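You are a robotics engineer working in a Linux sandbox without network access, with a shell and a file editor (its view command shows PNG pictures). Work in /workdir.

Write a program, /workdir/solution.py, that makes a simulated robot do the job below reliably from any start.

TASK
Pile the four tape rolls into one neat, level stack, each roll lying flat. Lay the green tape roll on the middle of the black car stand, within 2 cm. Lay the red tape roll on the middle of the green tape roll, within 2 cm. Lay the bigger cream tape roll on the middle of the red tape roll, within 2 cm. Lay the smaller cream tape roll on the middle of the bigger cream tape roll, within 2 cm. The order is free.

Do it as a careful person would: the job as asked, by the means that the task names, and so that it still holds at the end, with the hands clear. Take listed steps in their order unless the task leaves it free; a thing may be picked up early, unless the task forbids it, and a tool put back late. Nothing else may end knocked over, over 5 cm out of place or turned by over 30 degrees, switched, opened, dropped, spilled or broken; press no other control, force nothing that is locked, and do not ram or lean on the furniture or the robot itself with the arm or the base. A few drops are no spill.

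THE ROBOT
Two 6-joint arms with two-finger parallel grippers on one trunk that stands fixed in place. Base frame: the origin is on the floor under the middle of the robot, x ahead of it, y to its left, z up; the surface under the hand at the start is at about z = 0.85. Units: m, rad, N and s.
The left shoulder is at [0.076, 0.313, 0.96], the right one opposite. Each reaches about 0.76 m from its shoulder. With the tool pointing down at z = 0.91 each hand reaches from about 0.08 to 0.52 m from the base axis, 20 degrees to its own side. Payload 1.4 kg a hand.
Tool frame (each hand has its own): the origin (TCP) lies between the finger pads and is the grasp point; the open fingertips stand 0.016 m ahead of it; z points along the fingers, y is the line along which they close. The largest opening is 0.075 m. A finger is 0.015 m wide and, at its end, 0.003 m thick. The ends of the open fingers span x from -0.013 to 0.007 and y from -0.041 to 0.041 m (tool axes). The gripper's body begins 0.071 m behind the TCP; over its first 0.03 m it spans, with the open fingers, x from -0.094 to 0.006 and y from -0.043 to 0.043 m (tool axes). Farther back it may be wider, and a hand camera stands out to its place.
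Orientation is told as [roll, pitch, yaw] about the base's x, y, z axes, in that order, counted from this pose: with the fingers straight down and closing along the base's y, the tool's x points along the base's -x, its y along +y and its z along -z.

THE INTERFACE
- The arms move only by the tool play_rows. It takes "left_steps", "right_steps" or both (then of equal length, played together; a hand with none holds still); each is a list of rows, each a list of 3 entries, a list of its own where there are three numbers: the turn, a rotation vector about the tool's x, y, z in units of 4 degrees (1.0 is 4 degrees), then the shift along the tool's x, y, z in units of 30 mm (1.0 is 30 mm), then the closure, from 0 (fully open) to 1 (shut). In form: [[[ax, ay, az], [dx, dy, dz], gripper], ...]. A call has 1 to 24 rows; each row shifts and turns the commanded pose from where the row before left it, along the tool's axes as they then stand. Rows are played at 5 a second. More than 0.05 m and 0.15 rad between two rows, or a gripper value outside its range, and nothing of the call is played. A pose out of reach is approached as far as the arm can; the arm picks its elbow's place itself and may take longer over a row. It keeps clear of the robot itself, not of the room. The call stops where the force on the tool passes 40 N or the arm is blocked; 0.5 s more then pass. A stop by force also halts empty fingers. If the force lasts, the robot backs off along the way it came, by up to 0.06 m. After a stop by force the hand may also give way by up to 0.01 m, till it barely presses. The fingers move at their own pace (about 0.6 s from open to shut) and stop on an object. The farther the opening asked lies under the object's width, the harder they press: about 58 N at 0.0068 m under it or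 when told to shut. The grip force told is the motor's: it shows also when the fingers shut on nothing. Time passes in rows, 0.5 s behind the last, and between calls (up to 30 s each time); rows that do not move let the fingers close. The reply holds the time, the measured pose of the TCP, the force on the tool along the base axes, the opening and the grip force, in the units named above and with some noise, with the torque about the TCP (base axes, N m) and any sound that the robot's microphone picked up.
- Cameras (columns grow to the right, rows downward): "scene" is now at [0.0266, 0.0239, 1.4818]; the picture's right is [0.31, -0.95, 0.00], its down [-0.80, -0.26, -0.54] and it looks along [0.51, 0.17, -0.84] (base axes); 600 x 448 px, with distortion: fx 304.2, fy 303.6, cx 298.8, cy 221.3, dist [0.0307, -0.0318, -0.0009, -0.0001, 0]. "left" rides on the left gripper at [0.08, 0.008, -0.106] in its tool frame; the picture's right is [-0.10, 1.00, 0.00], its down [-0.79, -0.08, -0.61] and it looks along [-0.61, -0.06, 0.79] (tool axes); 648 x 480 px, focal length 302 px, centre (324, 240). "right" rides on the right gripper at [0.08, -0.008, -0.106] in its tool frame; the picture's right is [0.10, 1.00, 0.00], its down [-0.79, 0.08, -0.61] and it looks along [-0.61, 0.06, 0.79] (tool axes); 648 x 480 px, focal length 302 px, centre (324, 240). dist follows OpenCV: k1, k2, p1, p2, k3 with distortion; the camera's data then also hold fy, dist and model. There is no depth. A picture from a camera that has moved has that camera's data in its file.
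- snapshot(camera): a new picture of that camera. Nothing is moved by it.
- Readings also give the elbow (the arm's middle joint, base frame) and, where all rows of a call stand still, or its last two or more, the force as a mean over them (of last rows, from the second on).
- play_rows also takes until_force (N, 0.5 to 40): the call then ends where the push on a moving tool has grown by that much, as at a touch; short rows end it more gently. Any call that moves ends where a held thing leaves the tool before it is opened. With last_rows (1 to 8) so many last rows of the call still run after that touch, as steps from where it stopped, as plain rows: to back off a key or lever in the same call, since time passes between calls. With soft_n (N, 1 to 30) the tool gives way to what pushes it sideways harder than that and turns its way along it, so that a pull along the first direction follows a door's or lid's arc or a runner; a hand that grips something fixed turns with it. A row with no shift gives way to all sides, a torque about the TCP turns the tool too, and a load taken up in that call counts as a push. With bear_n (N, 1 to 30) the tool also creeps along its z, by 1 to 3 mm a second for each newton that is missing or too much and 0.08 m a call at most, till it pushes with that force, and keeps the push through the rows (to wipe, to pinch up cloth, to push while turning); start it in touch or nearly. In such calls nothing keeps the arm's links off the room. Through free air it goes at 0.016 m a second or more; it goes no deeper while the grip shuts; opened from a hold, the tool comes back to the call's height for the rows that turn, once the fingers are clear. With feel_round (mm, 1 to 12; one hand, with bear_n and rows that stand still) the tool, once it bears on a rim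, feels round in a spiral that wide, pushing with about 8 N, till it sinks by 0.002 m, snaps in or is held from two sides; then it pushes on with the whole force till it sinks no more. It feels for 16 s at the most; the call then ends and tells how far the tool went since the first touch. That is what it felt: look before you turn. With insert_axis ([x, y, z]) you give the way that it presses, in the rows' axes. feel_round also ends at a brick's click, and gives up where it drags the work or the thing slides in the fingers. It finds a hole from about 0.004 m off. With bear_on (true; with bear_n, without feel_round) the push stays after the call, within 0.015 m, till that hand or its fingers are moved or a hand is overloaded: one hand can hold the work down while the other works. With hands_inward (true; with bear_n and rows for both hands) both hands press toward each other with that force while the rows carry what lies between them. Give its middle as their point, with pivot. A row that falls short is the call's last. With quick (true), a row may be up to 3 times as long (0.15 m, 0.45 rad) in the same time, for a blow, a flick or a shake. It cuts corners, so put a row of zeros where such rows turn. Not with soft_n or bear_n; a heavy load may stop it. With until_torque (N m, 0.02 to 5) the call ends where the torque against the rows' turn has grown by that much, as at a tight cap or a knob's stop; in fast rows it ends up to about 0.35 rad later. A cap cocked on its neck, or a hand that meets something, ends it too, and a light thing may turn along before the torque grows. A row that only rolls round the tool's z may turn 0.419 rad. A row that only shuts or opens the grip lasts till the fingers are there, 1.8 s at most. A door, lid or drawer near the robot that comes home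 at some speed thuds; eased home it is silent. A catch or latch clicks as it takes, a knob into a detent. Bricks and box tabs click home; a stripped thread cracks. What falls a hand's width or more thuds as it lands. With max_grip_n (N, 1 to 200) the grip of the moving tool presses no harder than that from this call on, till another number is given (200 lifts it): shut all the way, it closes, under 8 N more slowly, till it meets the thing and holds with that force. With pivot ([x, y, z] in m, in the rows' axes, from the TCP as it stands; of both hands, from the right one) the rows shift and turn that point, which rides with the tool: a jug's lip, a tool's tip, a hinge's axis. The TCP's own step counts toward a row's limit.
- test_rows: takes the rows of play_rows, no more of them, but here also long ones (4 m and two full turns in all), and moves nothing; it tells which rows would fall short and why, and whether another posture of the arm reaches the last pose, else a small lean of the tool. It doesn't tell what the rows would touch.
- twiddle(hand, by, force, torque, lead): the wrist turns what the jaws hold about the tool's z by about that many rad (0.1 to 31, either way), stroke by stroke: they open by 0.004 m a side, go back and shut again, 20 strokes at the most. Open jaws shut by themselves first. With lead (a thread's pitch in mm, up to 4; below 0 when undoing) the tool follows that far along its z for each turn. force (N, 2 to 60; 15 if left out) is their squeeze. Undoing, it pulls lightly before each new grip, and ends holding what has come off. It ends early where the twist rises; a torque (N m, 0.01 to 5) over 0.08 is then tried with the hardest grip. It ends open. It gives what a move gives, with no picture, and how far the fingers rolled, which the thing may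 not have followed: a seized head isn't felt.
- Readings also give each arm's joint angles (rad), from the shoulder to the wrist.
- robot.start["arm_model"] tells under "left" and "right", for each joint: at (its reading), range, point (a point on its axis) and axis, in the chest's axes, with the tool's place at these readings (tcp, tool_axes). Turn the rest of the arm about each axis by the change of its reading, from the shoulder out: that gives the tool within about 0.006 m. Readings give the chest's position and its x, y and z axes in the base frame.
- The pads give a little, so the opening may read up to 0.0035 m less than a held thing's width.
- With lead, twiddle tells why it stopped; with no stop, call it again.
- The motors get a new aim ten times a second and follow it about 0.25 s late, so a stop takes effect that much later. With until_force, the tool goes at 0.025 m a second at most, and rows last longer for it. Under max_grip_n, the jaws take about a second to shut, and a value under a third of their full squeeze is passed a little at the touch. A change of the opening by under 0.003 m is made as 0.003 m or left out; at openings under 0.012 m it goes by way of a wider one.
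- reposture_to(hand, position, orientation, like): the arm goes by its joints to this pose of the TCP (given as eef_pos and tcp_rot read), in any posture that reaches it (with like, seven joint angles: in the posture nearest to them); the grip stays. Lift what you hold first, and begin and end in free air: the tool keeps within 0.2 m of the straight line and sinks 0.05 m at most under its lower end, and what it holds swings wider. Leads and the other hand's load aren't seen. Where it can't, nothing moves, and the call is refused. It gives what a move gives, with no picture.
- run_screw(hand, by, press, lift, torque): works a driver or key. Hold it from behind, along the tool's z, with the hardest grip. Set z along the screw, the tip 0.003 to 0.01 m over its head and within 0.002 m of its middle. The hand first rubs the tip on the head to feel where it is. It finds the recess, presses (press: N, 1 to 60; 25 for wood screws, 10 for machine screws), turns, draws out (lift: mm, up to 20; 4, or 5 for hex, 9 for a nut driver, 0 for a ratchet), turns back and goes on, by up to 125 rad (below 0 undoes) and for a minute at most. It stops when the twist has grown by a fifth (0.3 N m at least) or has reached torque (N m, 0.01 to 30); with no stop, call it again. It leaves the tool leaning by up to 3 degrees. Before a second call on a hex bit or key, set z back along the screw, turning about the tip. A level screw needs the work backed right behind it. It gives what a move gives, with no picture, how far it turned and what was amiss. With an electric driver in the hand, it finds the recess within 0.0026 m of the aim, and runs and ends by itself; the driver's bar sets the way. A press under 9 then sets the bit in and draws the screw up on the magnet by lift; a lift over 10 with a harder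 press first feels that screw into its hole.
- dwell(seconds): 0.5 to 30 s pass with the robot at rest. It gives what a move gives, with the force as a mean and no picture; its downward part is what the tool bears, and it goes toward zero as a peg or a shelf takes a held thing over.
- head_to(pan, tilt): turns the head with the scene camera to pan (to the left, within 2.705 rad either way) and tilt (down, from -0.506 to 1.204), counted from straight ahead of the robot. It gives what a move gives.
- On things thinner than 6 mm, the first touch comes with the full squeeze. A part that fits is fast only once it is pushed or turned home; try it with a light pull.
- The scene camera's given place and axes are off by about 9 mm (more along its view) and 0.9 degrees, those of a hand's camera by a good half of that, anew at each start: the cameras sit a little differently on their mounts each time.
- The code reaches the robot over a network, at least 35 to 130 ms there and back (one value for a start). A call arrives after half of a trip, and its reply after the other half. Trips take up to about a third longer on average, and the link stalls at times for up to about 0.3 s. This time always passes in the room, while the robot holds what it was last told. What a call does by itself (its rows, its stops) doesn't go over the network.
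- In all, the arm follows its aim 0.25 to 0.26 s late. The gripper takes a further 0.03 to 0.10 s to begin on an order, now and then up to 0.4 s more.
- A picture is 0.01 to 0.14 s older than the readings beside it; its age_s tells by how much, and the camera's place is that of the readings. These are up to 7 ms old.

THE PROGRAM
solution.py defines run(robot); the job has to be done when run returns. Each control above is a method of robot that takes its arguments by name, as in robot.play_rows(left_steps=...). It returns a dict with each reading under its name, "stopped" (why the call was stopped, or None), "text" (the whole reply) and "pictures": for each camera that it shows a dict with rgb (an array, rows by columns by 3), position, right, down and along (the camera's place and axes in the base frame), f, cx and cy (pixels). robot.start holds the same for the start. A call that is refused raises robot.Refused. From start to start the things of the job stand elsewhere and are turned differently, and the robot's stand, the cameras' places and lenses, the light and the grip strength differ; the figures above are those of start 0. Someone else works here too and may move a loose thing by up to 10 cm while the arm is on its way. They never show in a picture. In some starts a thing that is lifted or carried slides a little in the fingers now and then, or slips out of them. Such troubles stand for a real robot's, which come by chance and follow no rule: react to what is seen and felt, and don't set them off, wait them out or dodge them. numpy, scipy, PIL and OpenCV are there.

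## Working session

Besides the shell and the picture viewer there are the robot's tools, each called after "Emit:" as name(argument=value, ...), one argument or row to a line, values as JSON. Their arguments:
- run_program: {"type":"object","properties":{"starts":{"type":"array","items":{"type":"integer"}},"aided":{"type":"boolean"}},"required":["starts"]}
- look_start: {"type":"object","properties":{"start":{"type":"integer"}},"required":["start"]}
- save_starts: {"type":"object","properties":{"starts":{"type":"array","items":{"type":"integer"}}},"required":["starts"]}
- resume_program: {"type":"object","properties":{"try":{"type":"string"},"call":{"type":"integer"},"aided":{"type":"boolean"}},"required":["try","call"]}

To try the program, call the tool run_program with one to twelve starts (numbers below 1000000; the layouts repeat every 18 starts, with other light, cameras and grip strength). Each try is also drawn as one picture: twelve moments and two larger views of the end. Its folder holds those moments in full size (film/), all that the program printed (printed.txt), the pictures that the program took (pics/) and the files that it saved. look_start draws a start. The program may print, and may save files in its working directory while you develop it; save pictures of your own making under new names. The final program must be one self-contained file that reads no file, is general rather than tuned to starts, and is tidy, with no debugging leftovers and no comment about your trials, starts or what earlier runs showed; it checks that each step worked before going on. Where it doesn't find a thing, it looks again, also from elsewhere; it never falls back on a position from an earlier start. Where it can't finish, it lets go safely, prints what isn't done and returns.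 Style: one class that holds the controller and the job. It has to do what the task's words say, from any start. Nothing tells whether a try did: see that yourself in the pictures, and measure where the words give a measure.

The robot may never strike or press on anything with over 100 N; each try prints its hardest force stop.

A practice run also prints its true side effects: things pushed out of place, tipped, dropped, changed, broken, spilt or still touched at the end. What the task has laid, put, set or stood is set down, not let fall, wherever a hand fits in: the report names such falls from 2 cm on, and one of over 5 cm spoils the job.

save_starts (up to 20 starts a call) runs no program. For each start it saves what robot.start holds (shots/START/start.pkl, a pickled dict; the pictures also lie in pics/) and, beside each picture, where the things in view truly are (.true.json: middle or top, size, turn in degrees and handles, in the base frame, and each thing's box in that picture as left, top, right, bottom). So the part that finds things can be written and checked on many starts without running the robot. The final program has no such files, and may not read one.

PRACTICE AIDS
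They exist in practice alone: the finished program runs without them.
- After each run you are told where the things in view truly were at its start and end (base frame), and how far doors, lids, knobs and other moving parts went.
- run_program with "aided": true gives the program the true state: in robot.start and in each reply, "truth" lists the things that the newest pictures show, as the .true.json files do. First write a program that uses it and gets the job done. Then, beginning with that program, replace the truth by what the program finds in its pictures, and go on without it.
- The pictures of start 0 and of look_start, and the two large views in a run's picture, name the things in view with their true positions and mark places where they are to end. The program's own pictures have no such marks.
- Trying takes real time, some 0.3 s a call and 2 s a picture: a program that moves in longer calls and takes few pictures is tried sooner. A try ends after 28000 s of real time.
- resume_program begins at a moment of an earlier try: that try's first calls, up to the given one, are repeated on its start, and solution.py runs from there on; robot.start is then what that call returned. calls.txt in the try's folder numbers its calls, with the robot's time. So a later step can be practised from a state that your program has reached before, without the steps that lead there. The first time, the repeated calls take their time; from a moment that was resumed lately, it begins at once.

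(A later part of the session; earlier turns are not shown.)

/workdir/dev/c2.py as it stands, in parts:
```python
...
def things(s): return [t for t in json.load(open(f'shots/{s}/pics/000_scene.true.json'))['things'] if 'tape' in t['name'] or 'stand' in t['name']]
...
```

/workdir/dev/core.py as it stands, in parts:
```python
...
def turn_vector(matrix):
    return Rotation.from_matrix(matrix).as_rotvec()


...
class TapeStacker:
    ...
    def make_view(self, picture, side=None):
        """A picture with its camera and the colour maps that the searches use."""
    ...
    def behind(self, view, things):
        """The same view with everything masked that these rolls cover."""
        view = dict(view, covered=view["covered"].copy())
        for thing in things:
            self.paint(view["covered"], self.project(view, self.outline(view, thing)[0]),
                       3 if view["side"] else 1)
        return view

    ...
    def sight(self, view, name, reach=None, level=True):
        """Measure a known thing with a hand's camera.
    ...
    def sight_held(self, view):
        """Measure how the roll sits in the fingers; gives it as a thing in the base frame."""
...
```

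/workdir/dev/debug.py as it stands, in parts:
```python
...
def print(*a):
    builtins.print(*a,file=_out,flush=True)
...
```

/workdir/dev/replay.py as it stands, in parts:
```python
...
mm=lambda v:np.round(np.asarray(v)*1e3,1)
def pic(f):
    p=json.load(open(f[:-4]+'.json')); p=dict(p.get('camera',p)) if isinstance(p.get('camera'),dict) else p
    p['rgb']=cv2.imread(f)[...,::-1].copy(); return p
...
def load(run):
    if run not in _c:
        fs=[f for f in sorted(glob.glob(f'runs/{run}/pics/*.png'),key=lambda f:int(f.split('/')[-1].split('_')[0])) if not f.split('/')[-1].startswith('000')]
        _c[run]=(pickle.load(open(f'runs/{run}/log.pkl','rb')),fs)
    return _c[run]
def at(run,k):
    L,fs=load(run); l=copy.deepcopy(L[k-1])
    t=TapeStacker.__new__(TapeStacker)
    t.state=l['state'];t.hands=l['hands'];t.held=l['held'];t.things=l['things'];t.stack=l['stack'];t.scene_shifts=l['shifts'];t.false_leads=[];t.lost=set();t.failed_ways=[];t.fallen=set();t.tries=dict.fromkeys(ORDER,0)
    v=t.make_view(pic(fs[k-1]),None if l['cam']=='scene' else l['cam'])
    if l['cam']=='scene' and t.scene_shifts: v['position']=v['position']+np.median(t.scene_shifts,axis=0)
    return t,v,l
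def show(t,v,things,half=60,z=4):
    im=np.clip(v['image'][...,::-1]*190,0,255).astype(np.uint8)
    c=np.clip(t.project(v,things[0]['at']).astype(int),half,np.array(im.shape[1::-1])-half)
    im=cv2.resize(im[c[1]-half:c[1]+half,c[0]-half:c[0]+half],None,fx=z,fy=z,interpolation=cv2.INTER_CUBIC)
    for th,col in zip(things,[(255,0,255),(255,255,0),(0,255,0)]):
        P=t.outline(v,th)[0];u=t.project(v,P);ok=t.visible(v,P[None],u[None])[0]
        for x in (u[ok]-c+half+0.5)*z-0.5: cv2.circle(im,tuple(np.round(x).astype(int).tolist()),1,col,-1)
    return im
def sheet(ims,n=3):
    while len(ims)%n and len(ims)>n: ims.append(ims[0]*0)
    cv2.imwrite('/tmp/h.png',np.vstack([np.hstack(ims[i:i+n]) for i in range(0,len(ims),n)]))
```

```bash
cd /workdir && for s in 114 122 125; do echo == $s; grep -n "Looking again\|lies on\|!!\|place (\|plan " runs/025_start$s/out.txt | cut -c1-170; done; cat runs/024_start114/printed.txt; cat runs/024_start122/printed.txt; cat runs/024_start125/printed.txt
```

```text
== 114
3:  plan green roll right tilt 18 swing 0
7:  plan green roll right tilt 12 swing 0
10:  plan green roll right tilt 12 swing 0
29:  place (None, np.float64(0.5782218270992718))
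46:The green roll lies on the car stand, 1 mm off its middle.
49:  plan red roll left tilt 24 swing 0
53:  plan red roll left tilt 24 swing 0
66:  place (None, np.float64(-1.0036034992772573))
83:The red roll lies on the green roll, 0 mm off its middle.
86:  plan big cream roll left tilt 43 swing 0
90:  plan big cream roll left tilt 43 swing 0
103:  place (None, np.float64(-1.0050645527392166))
128:The big cream roll lies on the red roll, 1 mm off its middle.
131:  plan small cream roll right tilt 46 swing 0
135:  plan small cream roll right tilt 43 swing -0
148:  place (None, np.float64(0.5872717994473935))
165:The small cream roll lies on the big cream roll, 1 mm off its middle.
== 122
3:  plan green roll left tilt 29 swing 0
7:  plan green roll left tilt 29 swing 0
20:  place (None, np.float64(-0.6962443512510568))
37:The green roll lies on the car stand, 5 mm off its middle.
40:  plan red roll left tilt 29 swing 0
44:  plan red roll left tilt 29 swing -0
57:  place (None, np.float64(-0.6985829832014118))
74:The red roll lies on the green roll, 2 mm off its middle.
77:  plan big cream roll left tilt 37 swing -0
81:  plan big cream roll left tilt 37 swing 0
109:  place (None, np.float64(-0.6994687196997013))
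130:The big cream roll lies on the red roll, 1 mm off its middle.
133:  plan small cream roll right tilt 52 swing 0
137:  plan small cream roll right tilt 52 swing 0
138:  plan small cream roll right tilt 52 swing 0
139:  !! drag right small cream roll
159:  plan small cream roll right tilt 52 swing -0
163:  plan small cream roll right tilt 52 swing 0
182:  place (None, np.float64(0.5096384727940324))
199:The small cream roll lies on the big cream roll, 0 mm off its middle.
== 125
3:  plan green roll left tilt 12 swing 0
8:  plan green roll left tilt 12 swing 0
18:  place (None, np.float64(-0.6450691188870323))
43:The green roll lies on the car stand, 2 mm off its middle.
46:  plan red roll left tilt 24 swing 0
50:  plan red roll left tilt 18 swing 0
60:  place (None, np.float64(-0.6413164858416687))
77:The red roll lies on the green roll, 0 mm off its middle.
80:  plan big cream roll left tilt 43 swing 0
84:  plan big cream roll left tilt 43 swing 0
97:  place (None, np.float64(-0.6405793697088821))
122:The big cream roll lies on the red roll, 1 mm off its middle.
125:  plan small cream roll right tilt 50 swing -0
129:  plan small cream roll right tilt 52 swing 0
142:  place (None, np.float64(0.6998090337635284))
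159:The small cream roll lies on the big cream roll, 1 mm off its middle.
The green roll lies on the car stand, 2 mm off its middle.
Looking again: the green roll is not where it was.
The red roll lies on the green roll, 0 mm off its middle.
The big cream roll lies on the red roll, 1 mm off its middle.
The small cream roll lies on the big cream roll, 4 mm off its middle.
The four rolls are stacked on the car stand.
The green roll lies on the car stand, 1 mm off its middle.
Looking again: the red roll slipped out of the fingers.
The red roll lies on the green roll, 3 mm off its middle.
The big cream roll lies on the red roll, 2 mm off its middle.
Looking again: the big cream roll is not where it was.
Looking again: the big cream roll is not where it was.
The small cream roll lies on the big cream roll, 1 mm off its middle.
The four rolls are stacked on the car stand.
Looking again: the green roll slipped out of the fingers.
Looking again: the car stand is not where it was.
The green roll lies on the car stand, 3 mm off its middle.
Looking again: the red roll slipped out of the fingers.
The red roll lies on the green roll, 1 mm off its middle.
The big cream roll lies on the red roll, 1 mm off its middle.
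The small cream roll lies on the big cream roll, 5 mm off its middle.
The four rolls are stacked on the car stand.
```

```bash
cd /workdir && cat dev/raw2.py; ls runs/024_start122/pics | grep png | sed -n '/^19[0-9]\|^2[0-4][0-9]/p' | tr '\n' ' '; sed -n '200,240p' runs/024_start122/calls.txt | cut -c1-150; python3 dev/raw2.py 024 122:207 122:211 122:215 122:225 122:229 122:234
```

```text
import sys,cv2,glob,numpy as np
ims=[]
for a in sys.argv[2:]:
    s,k=a.split(':'); im=cv2.imread(glob.glob(f'runs/{sys.argv[1]}_start{s}/pics/{int(k):03d}_*.png')[0])
    c=cv2.resize(im,(388,288),interpolation=cv2.INTER_AREA);cv2.putText(c,a,(5,22),0,.7,(0,255,255),2);ims.append(c)
while len(ims)%4 and len(ims)>4: ims.append(ims[0]*0)
cv2.imwrite('/tmp/h.png',np.vstack([np.hstack(ims[i:i+4]) for i in range(0,len(ims),4)]))
190_right.png 195_right.png 199_right.png 201_right.png 204_right.png 208_right.png 211_right.png 215_right.png 219_scene.png 221_right.png 225_right.png 227_right.png 229_right.png 234_right.png 237_scene.png 200 340.1 s play_rows
201 340.2 s snapshot
202 344.2 s play_rows
203 345.8 s play_rows
204 346.8 s play_rows
205 347.9 s play_rows
206 348.9 s play_rows
207 349.9 s play_rows
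208 351.0 s play_rows
209 352.0 s play_rows
210 353.1 s play_rows
211 354.1 s play_rows
212 355.1 s play_rows
213 356.2 s play_rows
214 357.2 s play_rows
215 358.2 s play_rows
216 359.3 s play_rows
217 360.4 s play_rows
218 362.1 s play_rows
219 363.7 s play_rows
220 365.3 s play_rows
221 368.2 s play_rows
222 368.3 s snapshot
223 372.2 s play_rows
224 374.0 s play_rows
225 374.1 s snapshot
226 376.1 s play_rows
227 378.1 s play_rows
228 379.6 s play_rows
229 379.7 s snapshot
230 381.8 s play_rows
231 383.0 s play_rows
232 383.1 s snapshot
233 386.4 s play_rows
234 388.0 s play_rows
235 388.2 s snapshot
236 393.6 s play_rows
237 396.9 s play_rows
238 397.0 s snapshot
239 400.6 s play_rows
240 401.6 s play_rowsTraceback (most recent call last):
  File "/workdir/dev/raw2.py", line 4, in <module>
    s,k=a.split(':'); im=cv2.imread(glob.glob(f'runs/{sys.argv[1]}_start{s}/pics/{int(k):03d}_*.png')[0])
                                    ~~~~~~~~~~~~~~~~~~~~~~~~~~~~~~~~~~~~~~~~~~~~~~~~~~~~~~~~~~~~~~~~~^^^
IndexError: list index out of range
```

```bash
cd /workdir && python3 - <<'E'
import cv2,numpy as np
ims=[]
for k in (208,211,215,225,227,229,234,221):
    im=cv2.imread(f'runs/024_start122/pics/{k:03d}_right.png')[130:330,220:430]
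    c=cv2.resize(im,None,fx=2,fy=2,interpolation=cv2.INTER_CUBIC);cv2.putText(c,str(k),(5,22),0,.7,(0,255,255),2);ims.append(c)
cv2.imwrite('/tmp/h.png',np.vstack([np.hstack(ims[i:i+4]) for i in (0,4)]))
E
cat runs/024_start122/pics/215_right.json
```

```text
{"position": [0.3634, -0.1421, 0.9839], "right": [-0.5638, 0.8229, -0.0708], "down": [-0.0085, 0.0798, 0.9968], "along": [0.8259, 0.5626, -0.038], "f": 301.7, "cx": 324.0, "cy": 240.0, "age_s": 0.09}
```

View /tmp/h.png

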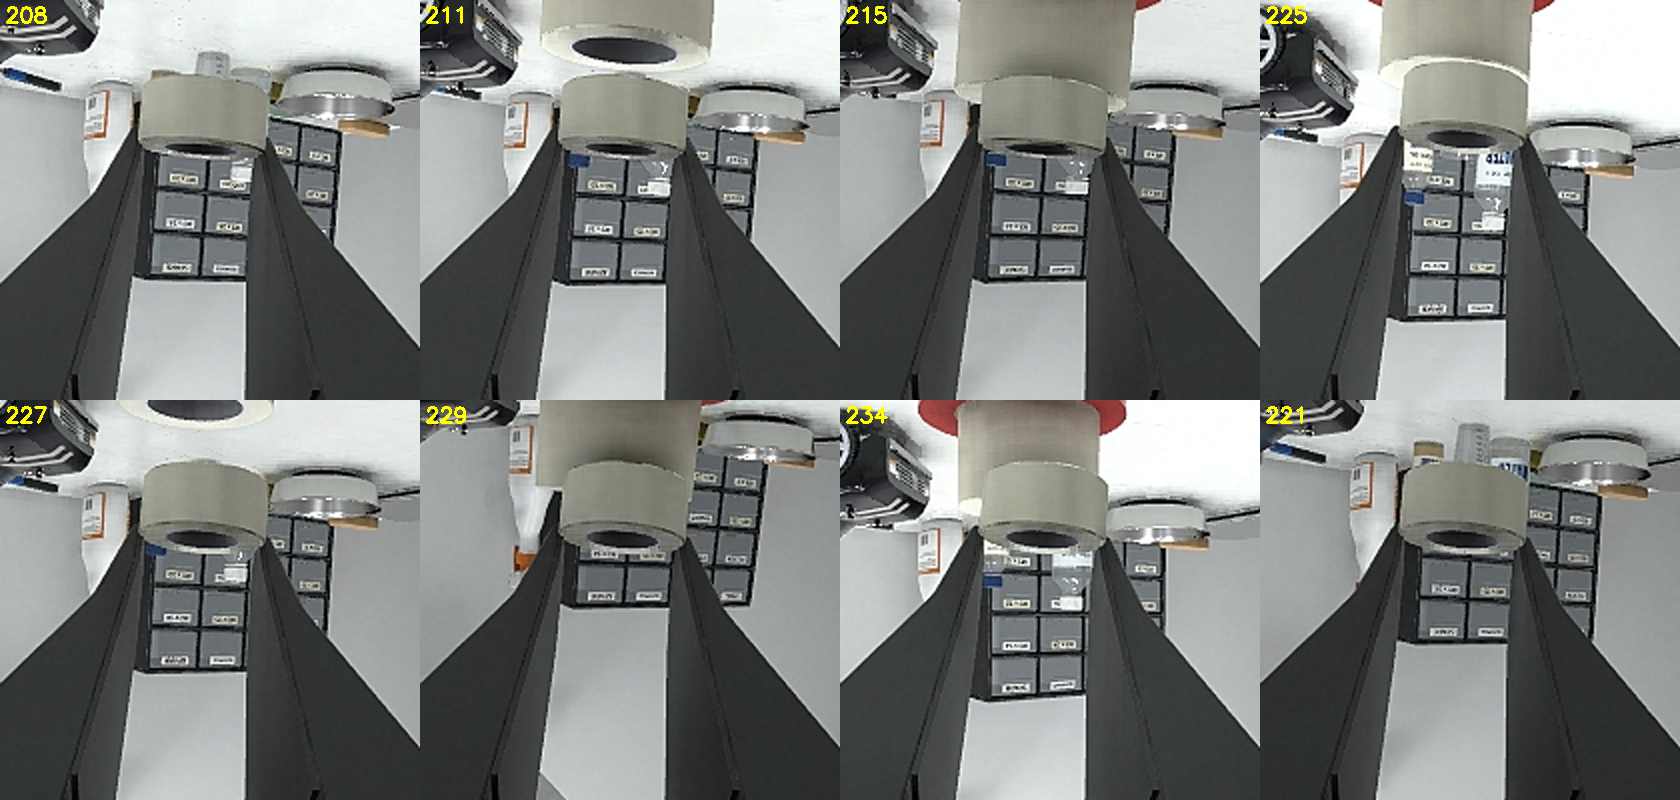

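```bash
cd /workdir && python3 - <<'E'
import json,glob,numpy as np
for f in sorted(glob.glob('runs/024_start122/pics/*.json'),key=lambda f:int(f.split('/')[-1].split('_')[0])):
    k=int(f.split('/')[-1].split('_')[0])
    if 186<=k<=300:
        p=json.load(open(f))
        if 'position' in p: print(f.split('/')[-1],p['position'],'pitch %.1f'%np.degrees(np.arcsin(p['along'][2])),'roll %.1f'%np.degrees(np.arcsin(p['right'][2])))
E
awk '$4=="snapshot"{printf "%s(%s) ",$1,$2}' runs/024_start122/calls.txt; sed -n 130,200p runs/025_start122/out.txt | cut -c1-200
```

```text
187_scene.json [0.0362, -0.0001, 1.4884] pitch -52.6 roll 0.0
190_right.json [0.5302, -0.1603, 0.965] pitch -7.0 roll -2.4
195_right.json [0.5613, -0.1513, 0.8844] pitch -4.2 roll -4.2
199_right.json [0.5654, -0.1512, 0.8702] pitch -4.4 roll -4.5
201_right.json [0.5634, -0.1518, 0.8701] pitch -5.1 roll -4.5
204_right.json [0.5633, -0.1519, 0.8986] pitch -6.1 roll -4.4
208_right.json [0.3756, -0.1334, 1.0439] pitch -5.1 roll -4.4
211_right.json [0.36, -0.1424, 0.9993] pitch -3.3 roll -4.6
215_right.json [0.3634, -0.1421, 0.9839] pitch -2.2 roll -4.1
219_scene.json [0.0362, -0.0001, 1.4884] pitch -52.6 roll 0.0
221_right.json [0.3452, -0.1511, 1.0374] pitch -1.6 roll -3.3
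225_right.json [0.3431, -0.1499, 1.009] pitch -7.1 roll -2.9
227_right.json [0.3455, -0.1473, 1.0138] pitch -2.9 roll -3.4
229_right.json [0.3455, -0.1463, 0.9626] pitch 5.7 roll -5.6
234_right.json [0.3326, -0.1569, 0.9934] pitch -4.2 roll -0.3
237_scene.json [0.0362, -0.0001, 1.4884] pitch -52.6 roll 0.0
259_scene.json [0.0362, -0.0001, 1.4884] pitch -52.6 roll 0.0
262_right.json [0.2136, -0.34, 1.0126] pitch -28.8 roll -2.1
266_right.json [0.226, -0.3382, 0.9452] pitch -28.6 roll -2.3
269_right.json [0.2228, -0.3383, 0.9264] pitch -28.6 roll -2.0
273_right.json [0.221, -0.3385, 0.9634] pitch -29.1 roll -2.0
276_right.json [0.3825, -0.1287, 1.0963] pitch -28.4 roll -2.8
280_right.json [0.3839, -0.1283, 1.068] pitch -27.2 roll -2.3
283_right.json [0.3842, -0.1299, 1.0513] pitch -26.9 roll -2.0
288_right.json [0.3833, -0.1314, 1.0841] pitch -26.1 roll -2.0
291_scene.json [0.0362, -0.0001, 1.4884] pitch -52.6 roll 0.0
6(8.8) 9(17.5) 12(21.7) 16(25.8) 19(29.8) 22(34.1) 24(38.5) 28(43.1) 30(44.7) 35(51.7) 37(57.2) 40(67.2) 44(73.3) 47(75.8) 51(79.7) 54(83.3) 57(87.8) 61(97.5) 64(106.9) 66(109.4) 70(115.7) 72(118.3) 75(122.7) 77(126.7) 81(131.7) 83(133.3) 87(139.2) 91(150.5) 94(159.5) 99(168.2) 103(171.9) 107(176.3) 110(179.7) 113(186.0) 116(193.4) 120(197.5) 123(200.6) 128(207.7) 130(213.3) 133(223.7) 136(232.7) 139(237.0) 143(241.3) 145(242.9) 155(263.6) 158(273.7) 162(279.3) 166(283.4) 168(284.6) 171(290.6) 174(299.1) 177(303.5) 181(307.6) 184(314.1) 186(319.1) 190(324.8) 192(326.2) 194(328.7) 198(334.1) 201(340.2) 222(368.3) 225(374.1) 229(379.7) 232(383.1) 235(388.2) 238(397.0) 242(403.0) 245(405.9) 249(411.1) 252(418.0) The big cream roll lies on the red roll, 1 mm off its middle.
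 #37 call 133 t=203 scene [('i', 0.481, -0.052, 0.911), ('c', 0.479, -0.048, 0.876), ('i', 0.483, -0.054, 0.93), ('m', 0.484, -0.054, 0.954), ('l', 0.709, -0.086, 0.856)]
    scene 3 car s [ 0.482 -0.056  0.902] 0.99/0.96 | green [ 0.483 -0.06   0.911] 0.00/0.00 | red r [ 0.484 -0.061  0.93 ] 0.00/0.00 | big c [ 0.485 -0.061  0.954] 0.00/0.00 | small [ 0.709 -0.088  0.
  plan small cream roll right tilt 52 swing 0
  gap 0.054 -> 0.0538 0.0
 #38 call 136 t=214 right tcp [ 0.6794 -0.1015  0.9474] F [-5.5, -1.5, -0.4] gap 0.0538
    small cream roll: [ 0.7194 -0.0872  0.84  ] d [ 10.4   1.  -16.5] sl 0 sup 0.95 shown 1.00 sc 1.02 lean [-0.3 -3.   0.3] mount [-5.4  3.1  1.2]
  plan small cream roll right tilt 52 swing 0
  plan small cream roll right tilt 52 swing 0
  !! drag right small cream roll
  gap 0.0 -> 0.0 0.1
 #39 call 139 t=223 right tcp [ 0.6842 -0.0968  0.9122] F [2.5, 0.5, 0.2] gap 0.0
    small cream roll: [ 0.7213 -0.0862  0.8411] d [2.  1.1 1.1] sl 0 sup 0.98 shown 1.00 sc 1.10 lean [ 1.2 -4.1 -0.1] mount [-5.4  3.1  1.2]
    nudge 3 err [ 0.1 -1.  -2.4] spare 21 F [-0.7, -0.3, -2.0]
 #40 call 144 t=231 right tcp [ 0.7108 -0.0867  0.8763] F [-0.7, -0.3, -2.0] gap 0.0
    small cream roll: [ 0.7246 -0.0895  0.8432] d [ 3.3 -3.4  2.1] sl 0 sup 0.95 shown 1.00 sc 0.94 lean [ 1.8 -4.7 -0. ] 
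    nudge 3 err [-0.9  0.9 -3.3] spare 19 F [3.3, 1.0, -0.5]
 #41 call 148 t=235 right tcp [ 0.7129 -0.0879  0.8674] F [3.3, 1.0, -0.5] gap 0.0
    small cream roll: [ 0.7242 -0.0893  0.8431] d [-0.4  0.3 -0.1] sl 0 sup 0.90 shown 0.98 sc 0.94 lean [ 1.6 -4.5 -0. ] 
    nudge 3 err [ 0.4 -0.1  1.3] spare 20 F [4.9, 2.2, -1.7]
 #42 call 152 t=239 right tcp [ 0.7139 -0.0884  0.872 ] F [4.9, 2.2, -1.7] gap 0.0
    small cream roll: [ 0.7246 -0.0896  0.8431] d [ 0.4 -0.3  0. ] sl 0 sup 0.90 shown 1.00 sc 0.94 lean [ 1.7 -4.6 -0. ] 
    nudge 1 err [0.4 0.9 2. ] spare 21 F [1.2, -0.1, 0.5]
    nudge 1 err [1.6 1.  0.9] spare 32 F [3.9, 2.3, -1.2]
    nudge 1 err [1.8 1.5 1.7] spare 41 F [6.8, 1.7, 0.0]
    nudge 1 err [2.7 0.7 2.4] spare 51 F [3.7, 1.6, -0.4]
    nudge 1 err [2.9 0.9 3. ] spare 60 F [4.6, 2.0, -0.3]
 #43 call 162 t=260 scene [('i', 0.481, -0.052, 0.911), ('c', 0.479, -0.048, 0.876), ('i', 0.483, -0.054, 0.93), ('m', 0.484, -0.054, 0.954), ('l', 0.681, -0.096, 0.856)]
    scene 3 car s [ 0.484 -0.055  0.902] 0.99/0.96 | green [ 0.486 -0.059  0.911] 0.00/0.00 | red r [ 0.487 -0.061  0.93 ] 0.00/0.00 | big c [ 0.487 -0.06   0.954] 0.00/0.00 | small [ 0.683 -0.098  0.
  plan small cream roll right tilt 52 swing -0
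  gap 0.054 -> 0.0545 0.0
 #44 call 165 t=269 right tcp [ 0.652  -0.1107  0.9462] F [-1.1, -0.9, -0.4] gap 0.0545
    small cream roll: [ 0.6902 -0.0988  0.8411] d [  6.8  -0.9 -15.4] sl 0 sup 0.97 shown 1.00 sc 1.03 lean [ 0.9 -3.4  1. ] mount [-5.4  3.1  1.2]
  plan small cream roll right tilt 52 swing 0
    nudge 3 err [-0.7 -0.2 -0.5] spare 22 F [4.8, 1.8, -0.7]
 #45 call 170 t=278 right tcp [ 0.6839 -0.1004  0.8715] F [4.8, 1.8, -0.7] gap 0.0545
    small cream roll: [ 0.6923 -0.0988  0.8443] d [2.1 0.  3.2] sl 0 sup 0.83 shown 1.00 sc 0.84 lean [ 0.9 -6.1  1. ] 
    nudge 3 err [ 0.  -0.6  0.5] spare 7 F [-1.1, -1.1, -1.8]
 #46 call 174 t=284 right tcp [ 0.6866 -0.101   0.8759] F [-1.1, -1.1, -1.8] gap 0.0545
    small cream roll: [ 0.6965 -0.0986  0.846 ] d [4.2 0.1 1.7] sl 0 sup 0.87 shown 1.00 sc 1.02 lean [ 0.5 -4.9  1.5] 
    nudge 3 err [-1.8 -0.2 -4.2] spare 9 F [-2.5, -0.5, -1.7]
 #47 call 178 t=290 right tcp [ 0.689  -0.1004  0.8729] F [-2.5, -0.5, -1.7] gap 0.0545
    small cream roll: [ 0.695  -0.0982  0.8454] d [-1.5  0.4 -0.6] sl 0 sup 0.91 shown 1.00 sc 1.02 lean [ 0.4 -4.8  1.5] 
    nudge 3 err [ 0.1 -0.6 -1.4] spare 9 F [-1.5, -0.4, -1.1]
 #48 call 182 t=294 right tcp [ 0.6896 -0.1007  0.8751] F [-1.5, -0.4, -1.1] gap 0.0545
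    small cream roll: [ 0.6953 -0.099   0.8454] d [ 0.3 -0.7 -0. ] sl 0 sup 0.94 shown 1.00 sc 1.02 lean [ 0.6 -5.   1.3] 
    nudge 2 err [-0.8  0.5 -0.5] spare 13 F [-1.2, 0.3, 2.0]
 #49 call 185 t=297 right tcp [ 0.6891 -0.1     0.8566] F [-1.2, 0.3, 2.0] gap 0.0545
    small cream roll: [ 0.6933 -0.0994  0.8447] d [-2.  -0.5 -0.7] sl 0 sup 0.89 shown 1.00 sc 1.02 lean [ 0.5 -5.   1.4] 
  gap 0.0 -> 0.0262 15.7
 #50 call 188 t=303 right tcp [ 0.6838 -0.1028  0.882 ] F [1.0, -0.6, -0.9] gap 0.0262
    held [ 0.6875 -0.1012  0.8719] in tool [5.3 0.5 9.5] n [-0.787  0.002 -0.617] tilt 1.4 sup 0.77
  place (None, np.float64(0.5096384727940324))
 #51 call 191 t=312 right tcp [ 0.4879 -0.0618  1.0272] F [4.3, 1.6, 1.3] gap 0.0262
    held [ 0.4903 -0.0601  1.0173] in tool [5.9 0.2 8.5] n [-0.793 -0.005 -0.609] tilt 1.2 sup 0.86
    big cream roll: [ 0.4907 -0.0611  0.9412] d [  1.7  -0.8 -12.6] sl 0 sup 0.94 shown 0.84 sc 0.96 lean [ 0.8 -4.2  1. ] mount [-5.4  3.1  1.2]
    nudge 3 err [ 0.1 -0.   1. ] spare 125 F [-1.0, -0.2, -0.2]
 #52 call 195 t=316 right tcp [ 0.4887 -0.0622  0.995 ] F [-1.0, -0.2, -0.2] gap 0.0262
    held [ 0.4906 -0.061   0.9852] in tool [6.4 0.1 7.8] n [-0.796 -0.003 -0.605] tilt 0.2 sup 0.90
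    big cream roll: [ 0.4926 -0.061   0.9408] d [ 2.   0.  -0.4] sl 0 sup 0.89 shown 1.00 sc 0.96 lean [ 1.  -4.7  0.9] 
    nudge 3 err [ 0.   0.7 -1.4] spare 131 F [2.0, 0.9, -0.9]
 #53 call 199 t=321 right tcp [ 0.4911 -0.0609  0.977 ] F [2.0, 0.9, -0.9] gap 0.0262
    held [ 0.493  -0.0596  0.9672] in tool [6.3 0.1 7.8] n [-0.795 -0.005 -0.606] tilt 0.3 sup 0.92
    big cream roll: [ 0.4929 -0.0611  0.9406] d [ 0.3 -0.1 -0.1] sl 0 sup 0.94 shown 0.89 sc 0.96 lean [ 0.7 -4.8  1.2] 
    nudge 1 err [-1.1  1.   0.8] spare 135 F [-3.1, -1.9, 0.5]
  gap 0.054 -> 0.0542 0.0
 #54 call 204 t=327 right tcp [ 0.4882 -0.0624  1.0019] F [0.5, -0.3, -2.0] gap 0.0542
    small cream roll: [ 0.492  -0.06    0.9614] d [ 2.2  1.1 -1.7] sl 1 sup 0.95 shown 1.00 sc 1.07 lean [ 0.7 -4.8  1.2] mount [-5.4  3.1  1.2]
    big cream roll: [ 0.4919 -0.06    0.9408] d [-1.   1.1  0.1] sl 1 sup 0.94 shown 0.53 sc 0.96 lean [ 0.7 -4.8  1.2] 
The small cream roll lies on the big cream roll, 0 mm off its middle.
 #55 call 207 t=332 scene [('i', 0.481, -0.052, 0.911), ('c', 0.479, -0.048, 0.876), ('i', 0.483, -0.054, 0.93), ('m', 0.484, -0.054, 0.954), ('l', 0.483, -0.054, 0.974)]
```

```bash
cd /workdir && cat > dev/t30.py <<'E'
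exec(open('dev/replay.py').read())
t,v,l=at('025_start122',50)
ims=[]
t.things['big cream roll']['rough']=False
print(t.held)
for k in (204,208,211,215,221,225,227,229,234):
    v=t.make_view(pic(f'runs/024_start122/pics/{k:03d}_right.png'),'right')
    r=t.sight_held(v)
    print(k,'tcp',v['tcp'],'held',mm(t.held['at']),'tilt in tool %.1f'%np.degrees(np.arctan2(-t.held['pose'][0,2],-t.held['pose'][2,2])),t.held['pose'][1,2].round(3),'sup %.2f'%r['support'])
    th=[r]
    if k>204:
        try:
            b=t.sight(t.behind(v,[r]),'big cream roll',0.045 if k in(208,221) else None); th.append(b)
            print('     ',b['at'],'sup %.2f shown %.2f'%(b['support'],b['shown']),'lean',np.degrees(turn_vector(t.hands['right']['lean'])).round(1))
        except RuntimeError as e: print('     ',e)
    ims.append(show(t,v,th,half=66,z=4))
sheet(ims)
E
python3 dev/t30.py
```

```text
{'side': 'right', 'name': 'small cream roll', 'troubles': 0, 'pose': array([[-0.5916, -0.1879, -0.784 ],
       [-0.3043,  0.9526,  0.0013],
       [ 0.7466,  0.2394, -0.6208]]), 'at': array([ 0.0067, -0.    ,  0.0107])}
204 tcp [ 0.6863 -0.1017  0.8823] held [ 7.6 -0.5 15. ] tilt in tool 57.0 0.009 sup 0.81
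208 tcp [ 0.4858 -0.0586  1.0299] held [10.2  0.  13.9] tilt in tool 49.7 -0.003 sup 0.91
      [ 0.4864 -0.058   0.9413] sup 0.87 shown 0.82 lean [ 0.8 -4.2  1.1]
211 tcp [ 0.4706 -0.0677  0.9896] held [10.6  0.2 13.2] tilt in tool 50.1 0.001 sup 0.86
      [ 0.4895 -0.0573  0.9399] sup 0.93 shown 0.95 lean [ 0.8 -4.7  1.1]
215 tcp [ 0.4739 -0.0668  0.9767] held [10.3  0.3 13.5] tilt in tool 50.8 -0.005 sup 0.83
      [ 0.4909 -0.0574  0.9397] sup 0.91 shown 0.42 lean [ 1.1 -4.4  0.7]
221 tcp [ 0.4562 -0.0765  1.0316] held [13.4  0.  12.6] tilt in tool 45.8 -0.004 sup 0.89
      [ 0.4882 -0.0568  0.9388] sup 0.95 shown 0.96 lean [ 1.  -4.3  0.8]
225 tcp [ 0.4524 -0.0749  0.9903] held [13.   0.1 13.2] tilt in tool 45.9 0.0 sup 0.88
      [ 0.4866 -0.0572  0.9413] sup 0.90 shown 0.37 lean [ 0.9 -4.4  0.9]
227 tcp [ 0.4558 -0.0719  1.0048] held [12.2  0.1 14.5] tilt in tool 45.9 -0.002 sup 0.89
      [ 0.4888 -0.0558  0.9396] sup 0.98 shown 1.00 lean [ 0.9 -4.8  1. ]
229 tcp [ 0.456  -0.0716  0.9738] held [11.4  0.2 15.9] tilt in tool 45.7 -0.001 sup 0.85
      [ 0.49   -0.0552  0.9386] sup 0.85 shown 0.71 lean [ 0.9 -4.8  0.9]
234 tcp [ 0.4425 -0.0814  0.9814] held [11.2  0.3 16.2] tilt in tool 45.6 -0.006 sup 0.89
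      [ 0.4893 -0.0563  0.9404] sup 0.91 shown 0.33 lean [ 1.  -4.9  0.7]
```

View /tmp/h.png

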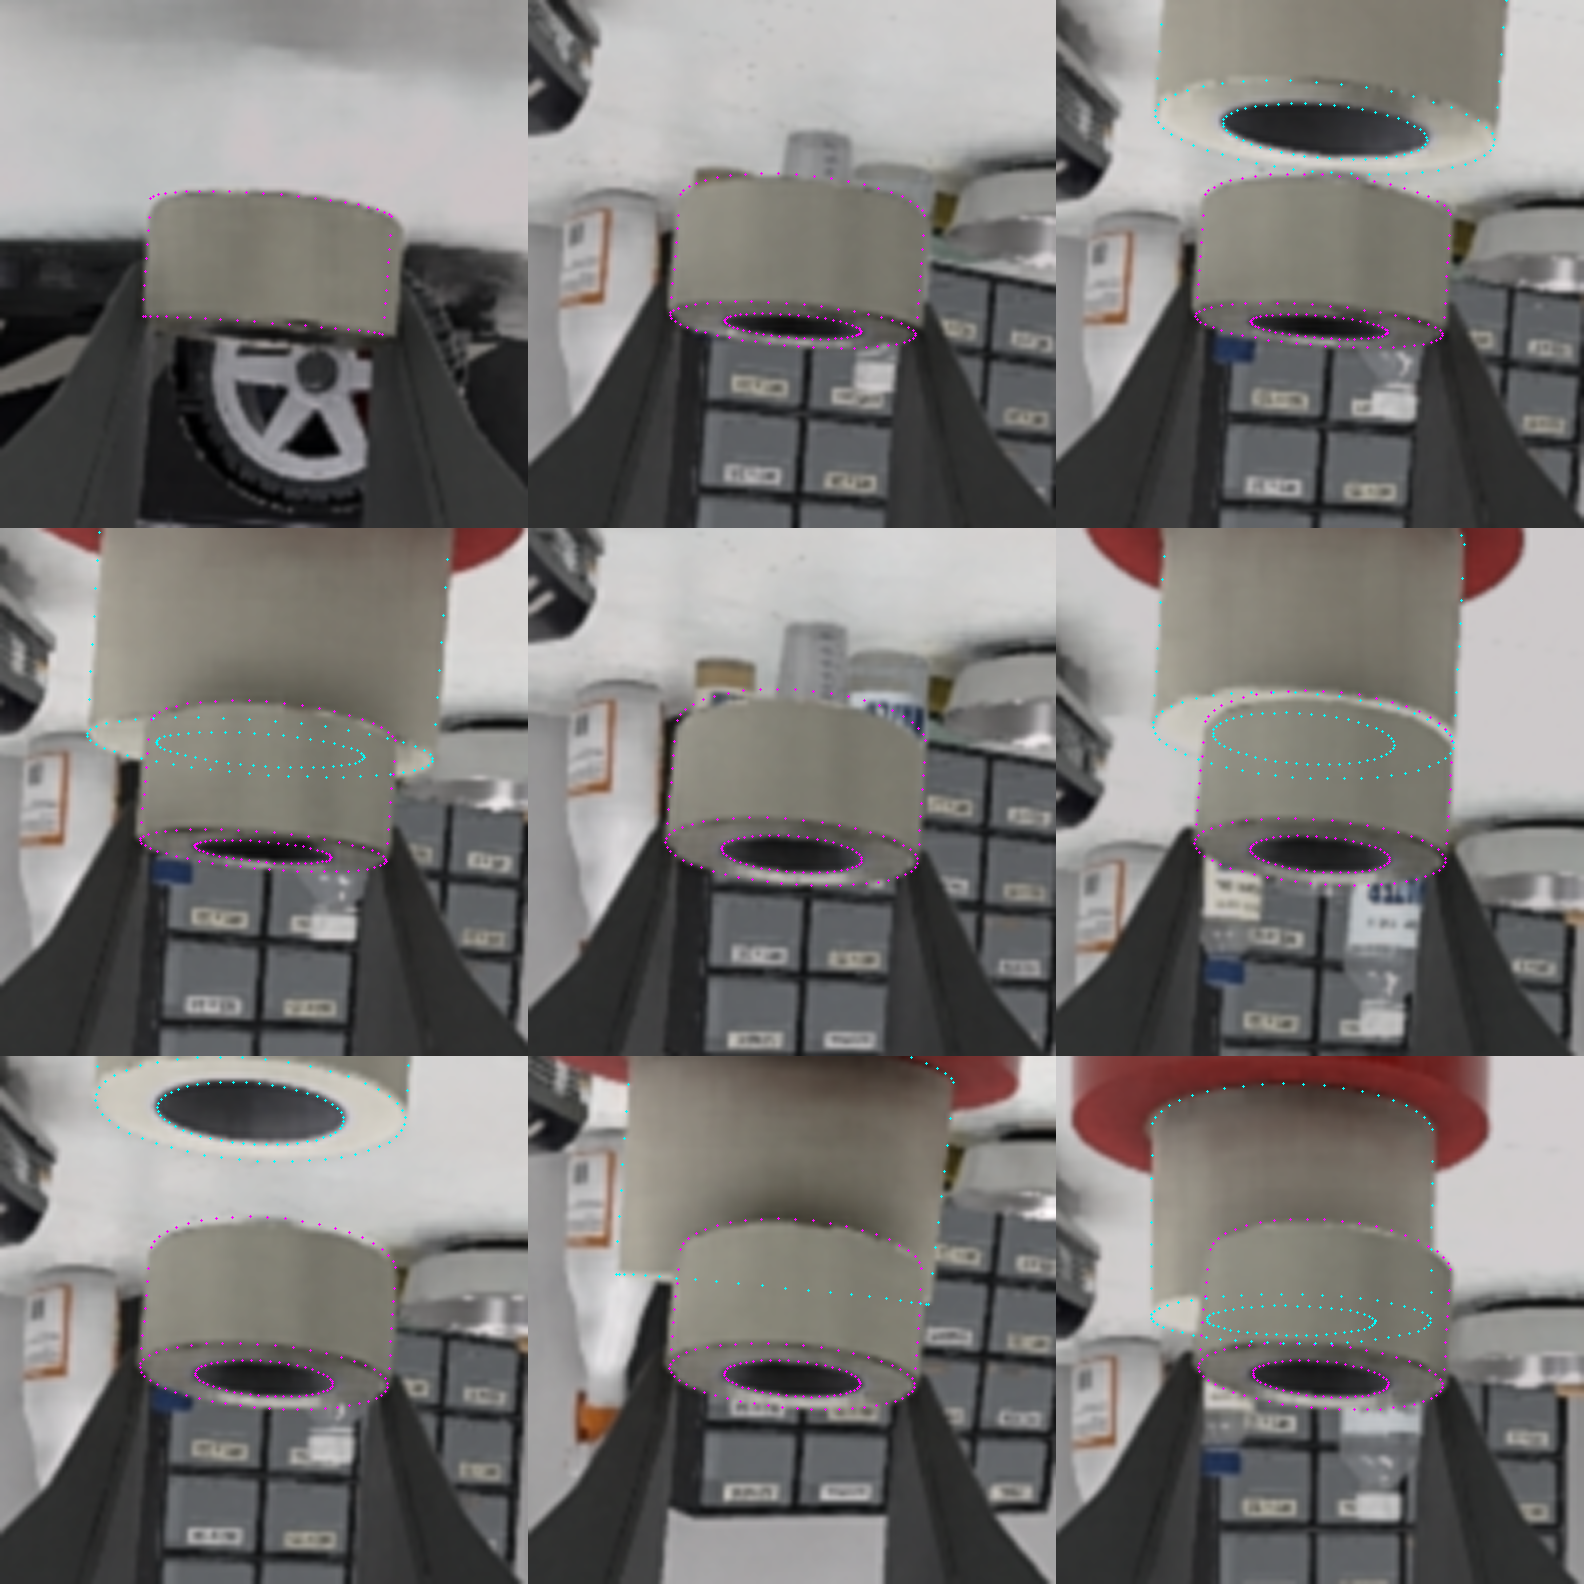

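```bash
cd /workdir && cat > dev/t31.py <<'E'
exec(open('dev/replay.py').read())
N='small cream roll'
for gap in (0.0262,0.025,0.027):
  t,v,l=at('025_start122',44)
  t.things['big cream roll']['at']=np.array([0.4855,-0.058,0.954])
  t.state=dict(t.state); t.state['right_finger_gap']=0.0545
  P=lambda k:t.make_view(pic(f'runs/024_start122/pics/{k:03d}_right.png'),'right')
  for k in (190,195,199,201):
    v=P(k); th=t.sight(v,N,0.045 if k==190 else None); print(k,th['at'],'%.2f'%th['support'],np.degrees(turn_vector(t.hands['right']['lean'])).round(1))
  tool=v['tool']; t.held=dict(side='right',name=N,troubles=0,pose=tool.T@th['pose'],at=tool.T@(th['at']-v['tcp'])*[1,0,1])
  print('held0',mm(t.held['at']))
  t.state['right_finger_gap']=gap
  ims=[]
  for k in (204,208,211,215,221,225,227,229,234):
    v=P(k)
    try: r=t.sight_held(v)
    except RuntimeError as e: print(k,e); continue
    print(k,'tcp',v['tcp'],'held',mm(t.held['at']),'tilt in tool %.1f'%np.degrees(np.arctan2(-t.held['pose'][0,2],-t.held['pose'][2,2])),t.held['pose'][1,2].round(3),'sup %.2f'%r['support'])
    th=[r]
    if k>204:
        try:
            b=t.sight(t.behind(v,[r]),'big cream roll',0.045 if k in(208,221) else None); th.append(b)
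            print('     ',b['at'],'sup %.2f shown %.2f'%(b['support'],b['shown']),'lean',np.degrees(turn_vector(t.hands['right']['lean'])).round(1))
        except RuntimeError as e: print('     ',e)
    ims.append(show(t,v,th,half=66,z=4))
  if gap==0.0262: sheet(ims)
E
python3 dev/t31.py
```

```text
190 [ 0.69   -0.0991  0.8422] 0.95 [ 0.8 -3.6  1. ]
195 [ 0.6925 -0.0998  0.8438] 0.92 [ 0.8 -4.2  1. ]
199 [ 0.6924 -0.1005  0.8443] 0.87 [ 0.7 -4.6  1.2]
201 [ 0.6921 -0.1004  0.8445] 0.88 [ 0.6 -4.9  1.2]
held0 [ 5.8 -0.  11.4]
204 tcp [ 0.6863 -0.1017  0.8823] held [ 8.7  0.1 11.4] tilt in tool 53.1 0.004 sup 0.81
208 tcp [ 0.4858 -0.0586  1.0299] held [10.8 -0.  12.8] tilt in tool 49.7 -0.005 sup 0.87
      [ 0.4864 -0.058   0.9413] sup 0.88 shown 0.82 lean [ 0.7 -4.3  1.1]
211 tcp [ 0.4706 -0.0677  0.9896] held [10.8  0.2 12.8] tilt in tool 50.2 0.001 sup 0.86
      [ 0.4895 -0.0573  0.9399] sup 0.93 shown 0.94 lean [ 0.7 -4.7  1.1]
215 tcp [ 0.4739 -0.0668  0.9767] held [10.3  0.3 13.4] tilt in tool 50.8 -0.005 sup 0.84
      [ 0.4909 -0.0574  0.9397] sup 0.95 shown 0.42 lean [ 1.  -4.4  0.7]
221 tcp [ 0.4562 -0.0765  1.0316] held [14.1  0.1 13.9] tilt in tool 57.8 0.021 sup 0.90
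      [ 0.4882 -0.0568  0.9388] sup 0.95 shown 0.96 lean [ 1.  -4.3  0.8]
225 tcp [ 0.4524 -0.0749  0.9903] held [12.2  0.1 14.5] tilt in tool 45.6 0.0 sup 0.92
      [ 0.4865 -0.0572  0.9413] sup 0.90 shown 0.37 lean [ 0.9 -4.4  0.9]
227 tcp [ 0.4558 -0.0719  1.0048] held [12.   0.2 14.8] tilt in tool 45.8 -0.002 sup 0.91
      [ 0.4888 -0.0558  0.9396] sup 0.98 shown 1.00 lean [ 0.8 -4.8  0.9]
229 tcp [ 0.456  -0.0716  0.9738] held [11.3  0.2 16. ] tilt in tool 45.7 -0.001 sup 0.86
      [ 0.4899 -0.0553  0.9386] sup 0.85 shown 0.71 lean [ 0.9 -4.7  0.9]
234 tcp [ 0.4425 -0.0814  0.9814] held [11.2  0.3 16.2] tilt in tool 45.6 -0.006 sup 0.89
      [ 0.4893 -0.0563  0.9405] sup 0.91 shown 0.33 lean [ 1.  -4.9  0.7]
190 [ 0.69   -0.0991  0.8422] 0.95 [ 0.8 -3.6  1. ]
195 [ 0.6925 -0.0998  0.8438] 0.92 [ 0.8 -4.2  1. ]
199 [ 0.6924 -0.1005  0.8443] 0.87 [ 0.7 -4.6  1.2]
201 [ 0.6921 -0.1004  0.8445] 0.88 [ 0.6 -4.9  1.2]
held0 [ 5.8 -0.  11.4]
204 tcp [ 0.6863 -0.1017  0.8823] held [ 8.6  0.2 11.3] tilt in tool 52.1 -0.003 sup 0.78
208 tcp [ 0.4858 -0.0586  1.0299] held [15.9 -0.2  4.4] tilt in tool 50.6 0.001 sup 0.86
      [ 0.4864 -0.058   0.9413] sup 0.88 shown 0.82 lean [ 0.7 -4.3  1.1]
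211 tcp [ 0.4706 -0.0677  0.9896] held [15.5 -0.2  5. ] tilt in tool 50.4 -0.002 sup 0.87
      [ 0.4894 -0.0574  0.9399] sup 0.95 shown 0.85 lean [ 0.8 -4.6  1.1]
215 tcp [ 0.4739 -0.0668  0.9767] held [15.2 -0.2  5.4] tilt in tool 51.0 0.002 sup 0.74
      [ 0.4909 -0.0574  0.9396] sup 0.94 shown 0.41 lean [ 1.1 -4.3  0.7]
221 tcp [ 0.4562 -0.0765  1.0316] held [16.1 -0.2  7.8] tilt in tool 46.5 0.0 sup 0.92
      [ 0.4882 -0.0568  0.9388] sup 0.95 shown 0.96 lean [ 1.  -4.3  0.8]
225 tcp [ 0.4524 -0.0749  0.9903] held [15.5 -0.2  8.9] tilt in tool 46.6 -0.001 sup 0.84
      [ 0.4866 -0.0572  0.9413] sup 0.90 shown 0.36 lean [ 0.9 -4.4  0.9]
227 tcp [ 0.4558 -0.0719  1.0048] held [15.7 -0.2  8.4] tilt in tool 46.5 -0.002 sup 0.86
      [ 0.4888 -0.0558  0.9396] sup 0.98 shown 1.00 lean [ 0.8 -4.8  0.9]
229 tcp [ 0.456  -0.0716  0.9738] held [15.7 -0.2  8.5] tilt in tool 46.4 -0.001 sup 0.92
      [ 0.4902 -0.0552  0.9386] sup 0.88 shown 0.69 lean [ 0.9 -4.8  0.8]
234 tcp [ 0.4425 -0.0814  0.9814] held [16.2 -0.2  7.7] tilt in tool 46.5 -0.004 sup 0.81
      [ 0.4895 -0.0562  0.9404] sup 0.90 shown 0.32 lean [ 1.  -5.   0.7]
190 [ 0.69   -0.0991  0.8422] 0.95 [ 0.8 -3.6  1. ]
195 [ 0.6925 -0.0998  0.8438] 0.92 [ 0.8 -4.2  1. ]
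199 [ 0.6924 -0.1005  0.8443] 0.87 [ 0.7 -4.6  1.2]
201 [ 0.6921 -0.1004  0.8445] 0.88 [ 0.6 -4.9  1.2]
held0 [ 5.8 -0.  11.4]
204 tcp [ 0.6863 -0.1017  0.8823] held [ 8.2  0.2 13.8] tilt in tool 57.1 0.002 sup 0.84
208 tcp [ 0.4858 -0.0586  1.0299] held [ 8.9  0.2 16. ] tilt in tool 49.5 -0.003 sup 0.95
      [ 0.4864 -0.058   0.9413] sup 0.88 shown 0.82 lean [ 0.7 -4.3  1.1]
211 tcp [ 0.4706 -0.0677  0.9896] held [ 9.6  0.2 14.8] tilt in tool 49.9 -0.0 sup 0.92
      [ 0.4895 -0.0573  0.9399] sup 0.92 shown 0.95 lean [ 0.7 -4.7  1.1]
215 tcp [ 0.4739 -0.0668  0.9767] held [ 9.4  0.3 15.1] tilt in tool 50.5 0.002 sup 0.91
      [ 0.4909 -0.0574  0.9397] sup 0.93 shown 0.41 lean [ 1.  -4.4  0.7]
221 tcp [ 0.4562 -0.0765  1.0316] held [10.8  0.2 17. ] tilt in tool 45.6 -0.002 sup 0.95
      [ 0.4883 -0.0568  0.9388] sup 0.95 shown 0.96 lean [ 1.  -4.3  0.8]
225 tcp [ 0.4524 -0.0749  0.9903] held [10.8  0.2 16.9] tilt in tool 45.4 0.001 sup 0.88
      [ 0.4866 -0.0572  0.9413] sup 0.90 shown 0.37 lean [ 0.9 -4.4  0.9]
227 tcp [ 0.4558 -0.0719  1.0048] held [10.6  0.3 17.3] tilt in tool 45.4 -0.003 sup 0.98
      [ 0.4888 -0.0558  0.9396] sup 0.98 shown 1.00 lean [ 0.8 -4.8  0.9]
229 tcp [ 0.456  -0.0716  0.9738] held [10.2  0.3 18. ] tilt in tool 45.3 0.002 sup 0.97
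      [ 0.49   -0.0552  0.9386] sup 0.85 shown 0.71 lean [ 0.9 -4.8  0.9]
234 tcp [ 0.4425 -0.0814  0.9814] held [10.3  0.3 17.8] tilt in tool 45.3 -0.005 sup 0.95
      [ 0.4893 -0.0563  0.9405] sup 0.89 shown 0.33 lean [ 1.  -5.   0.7]
```

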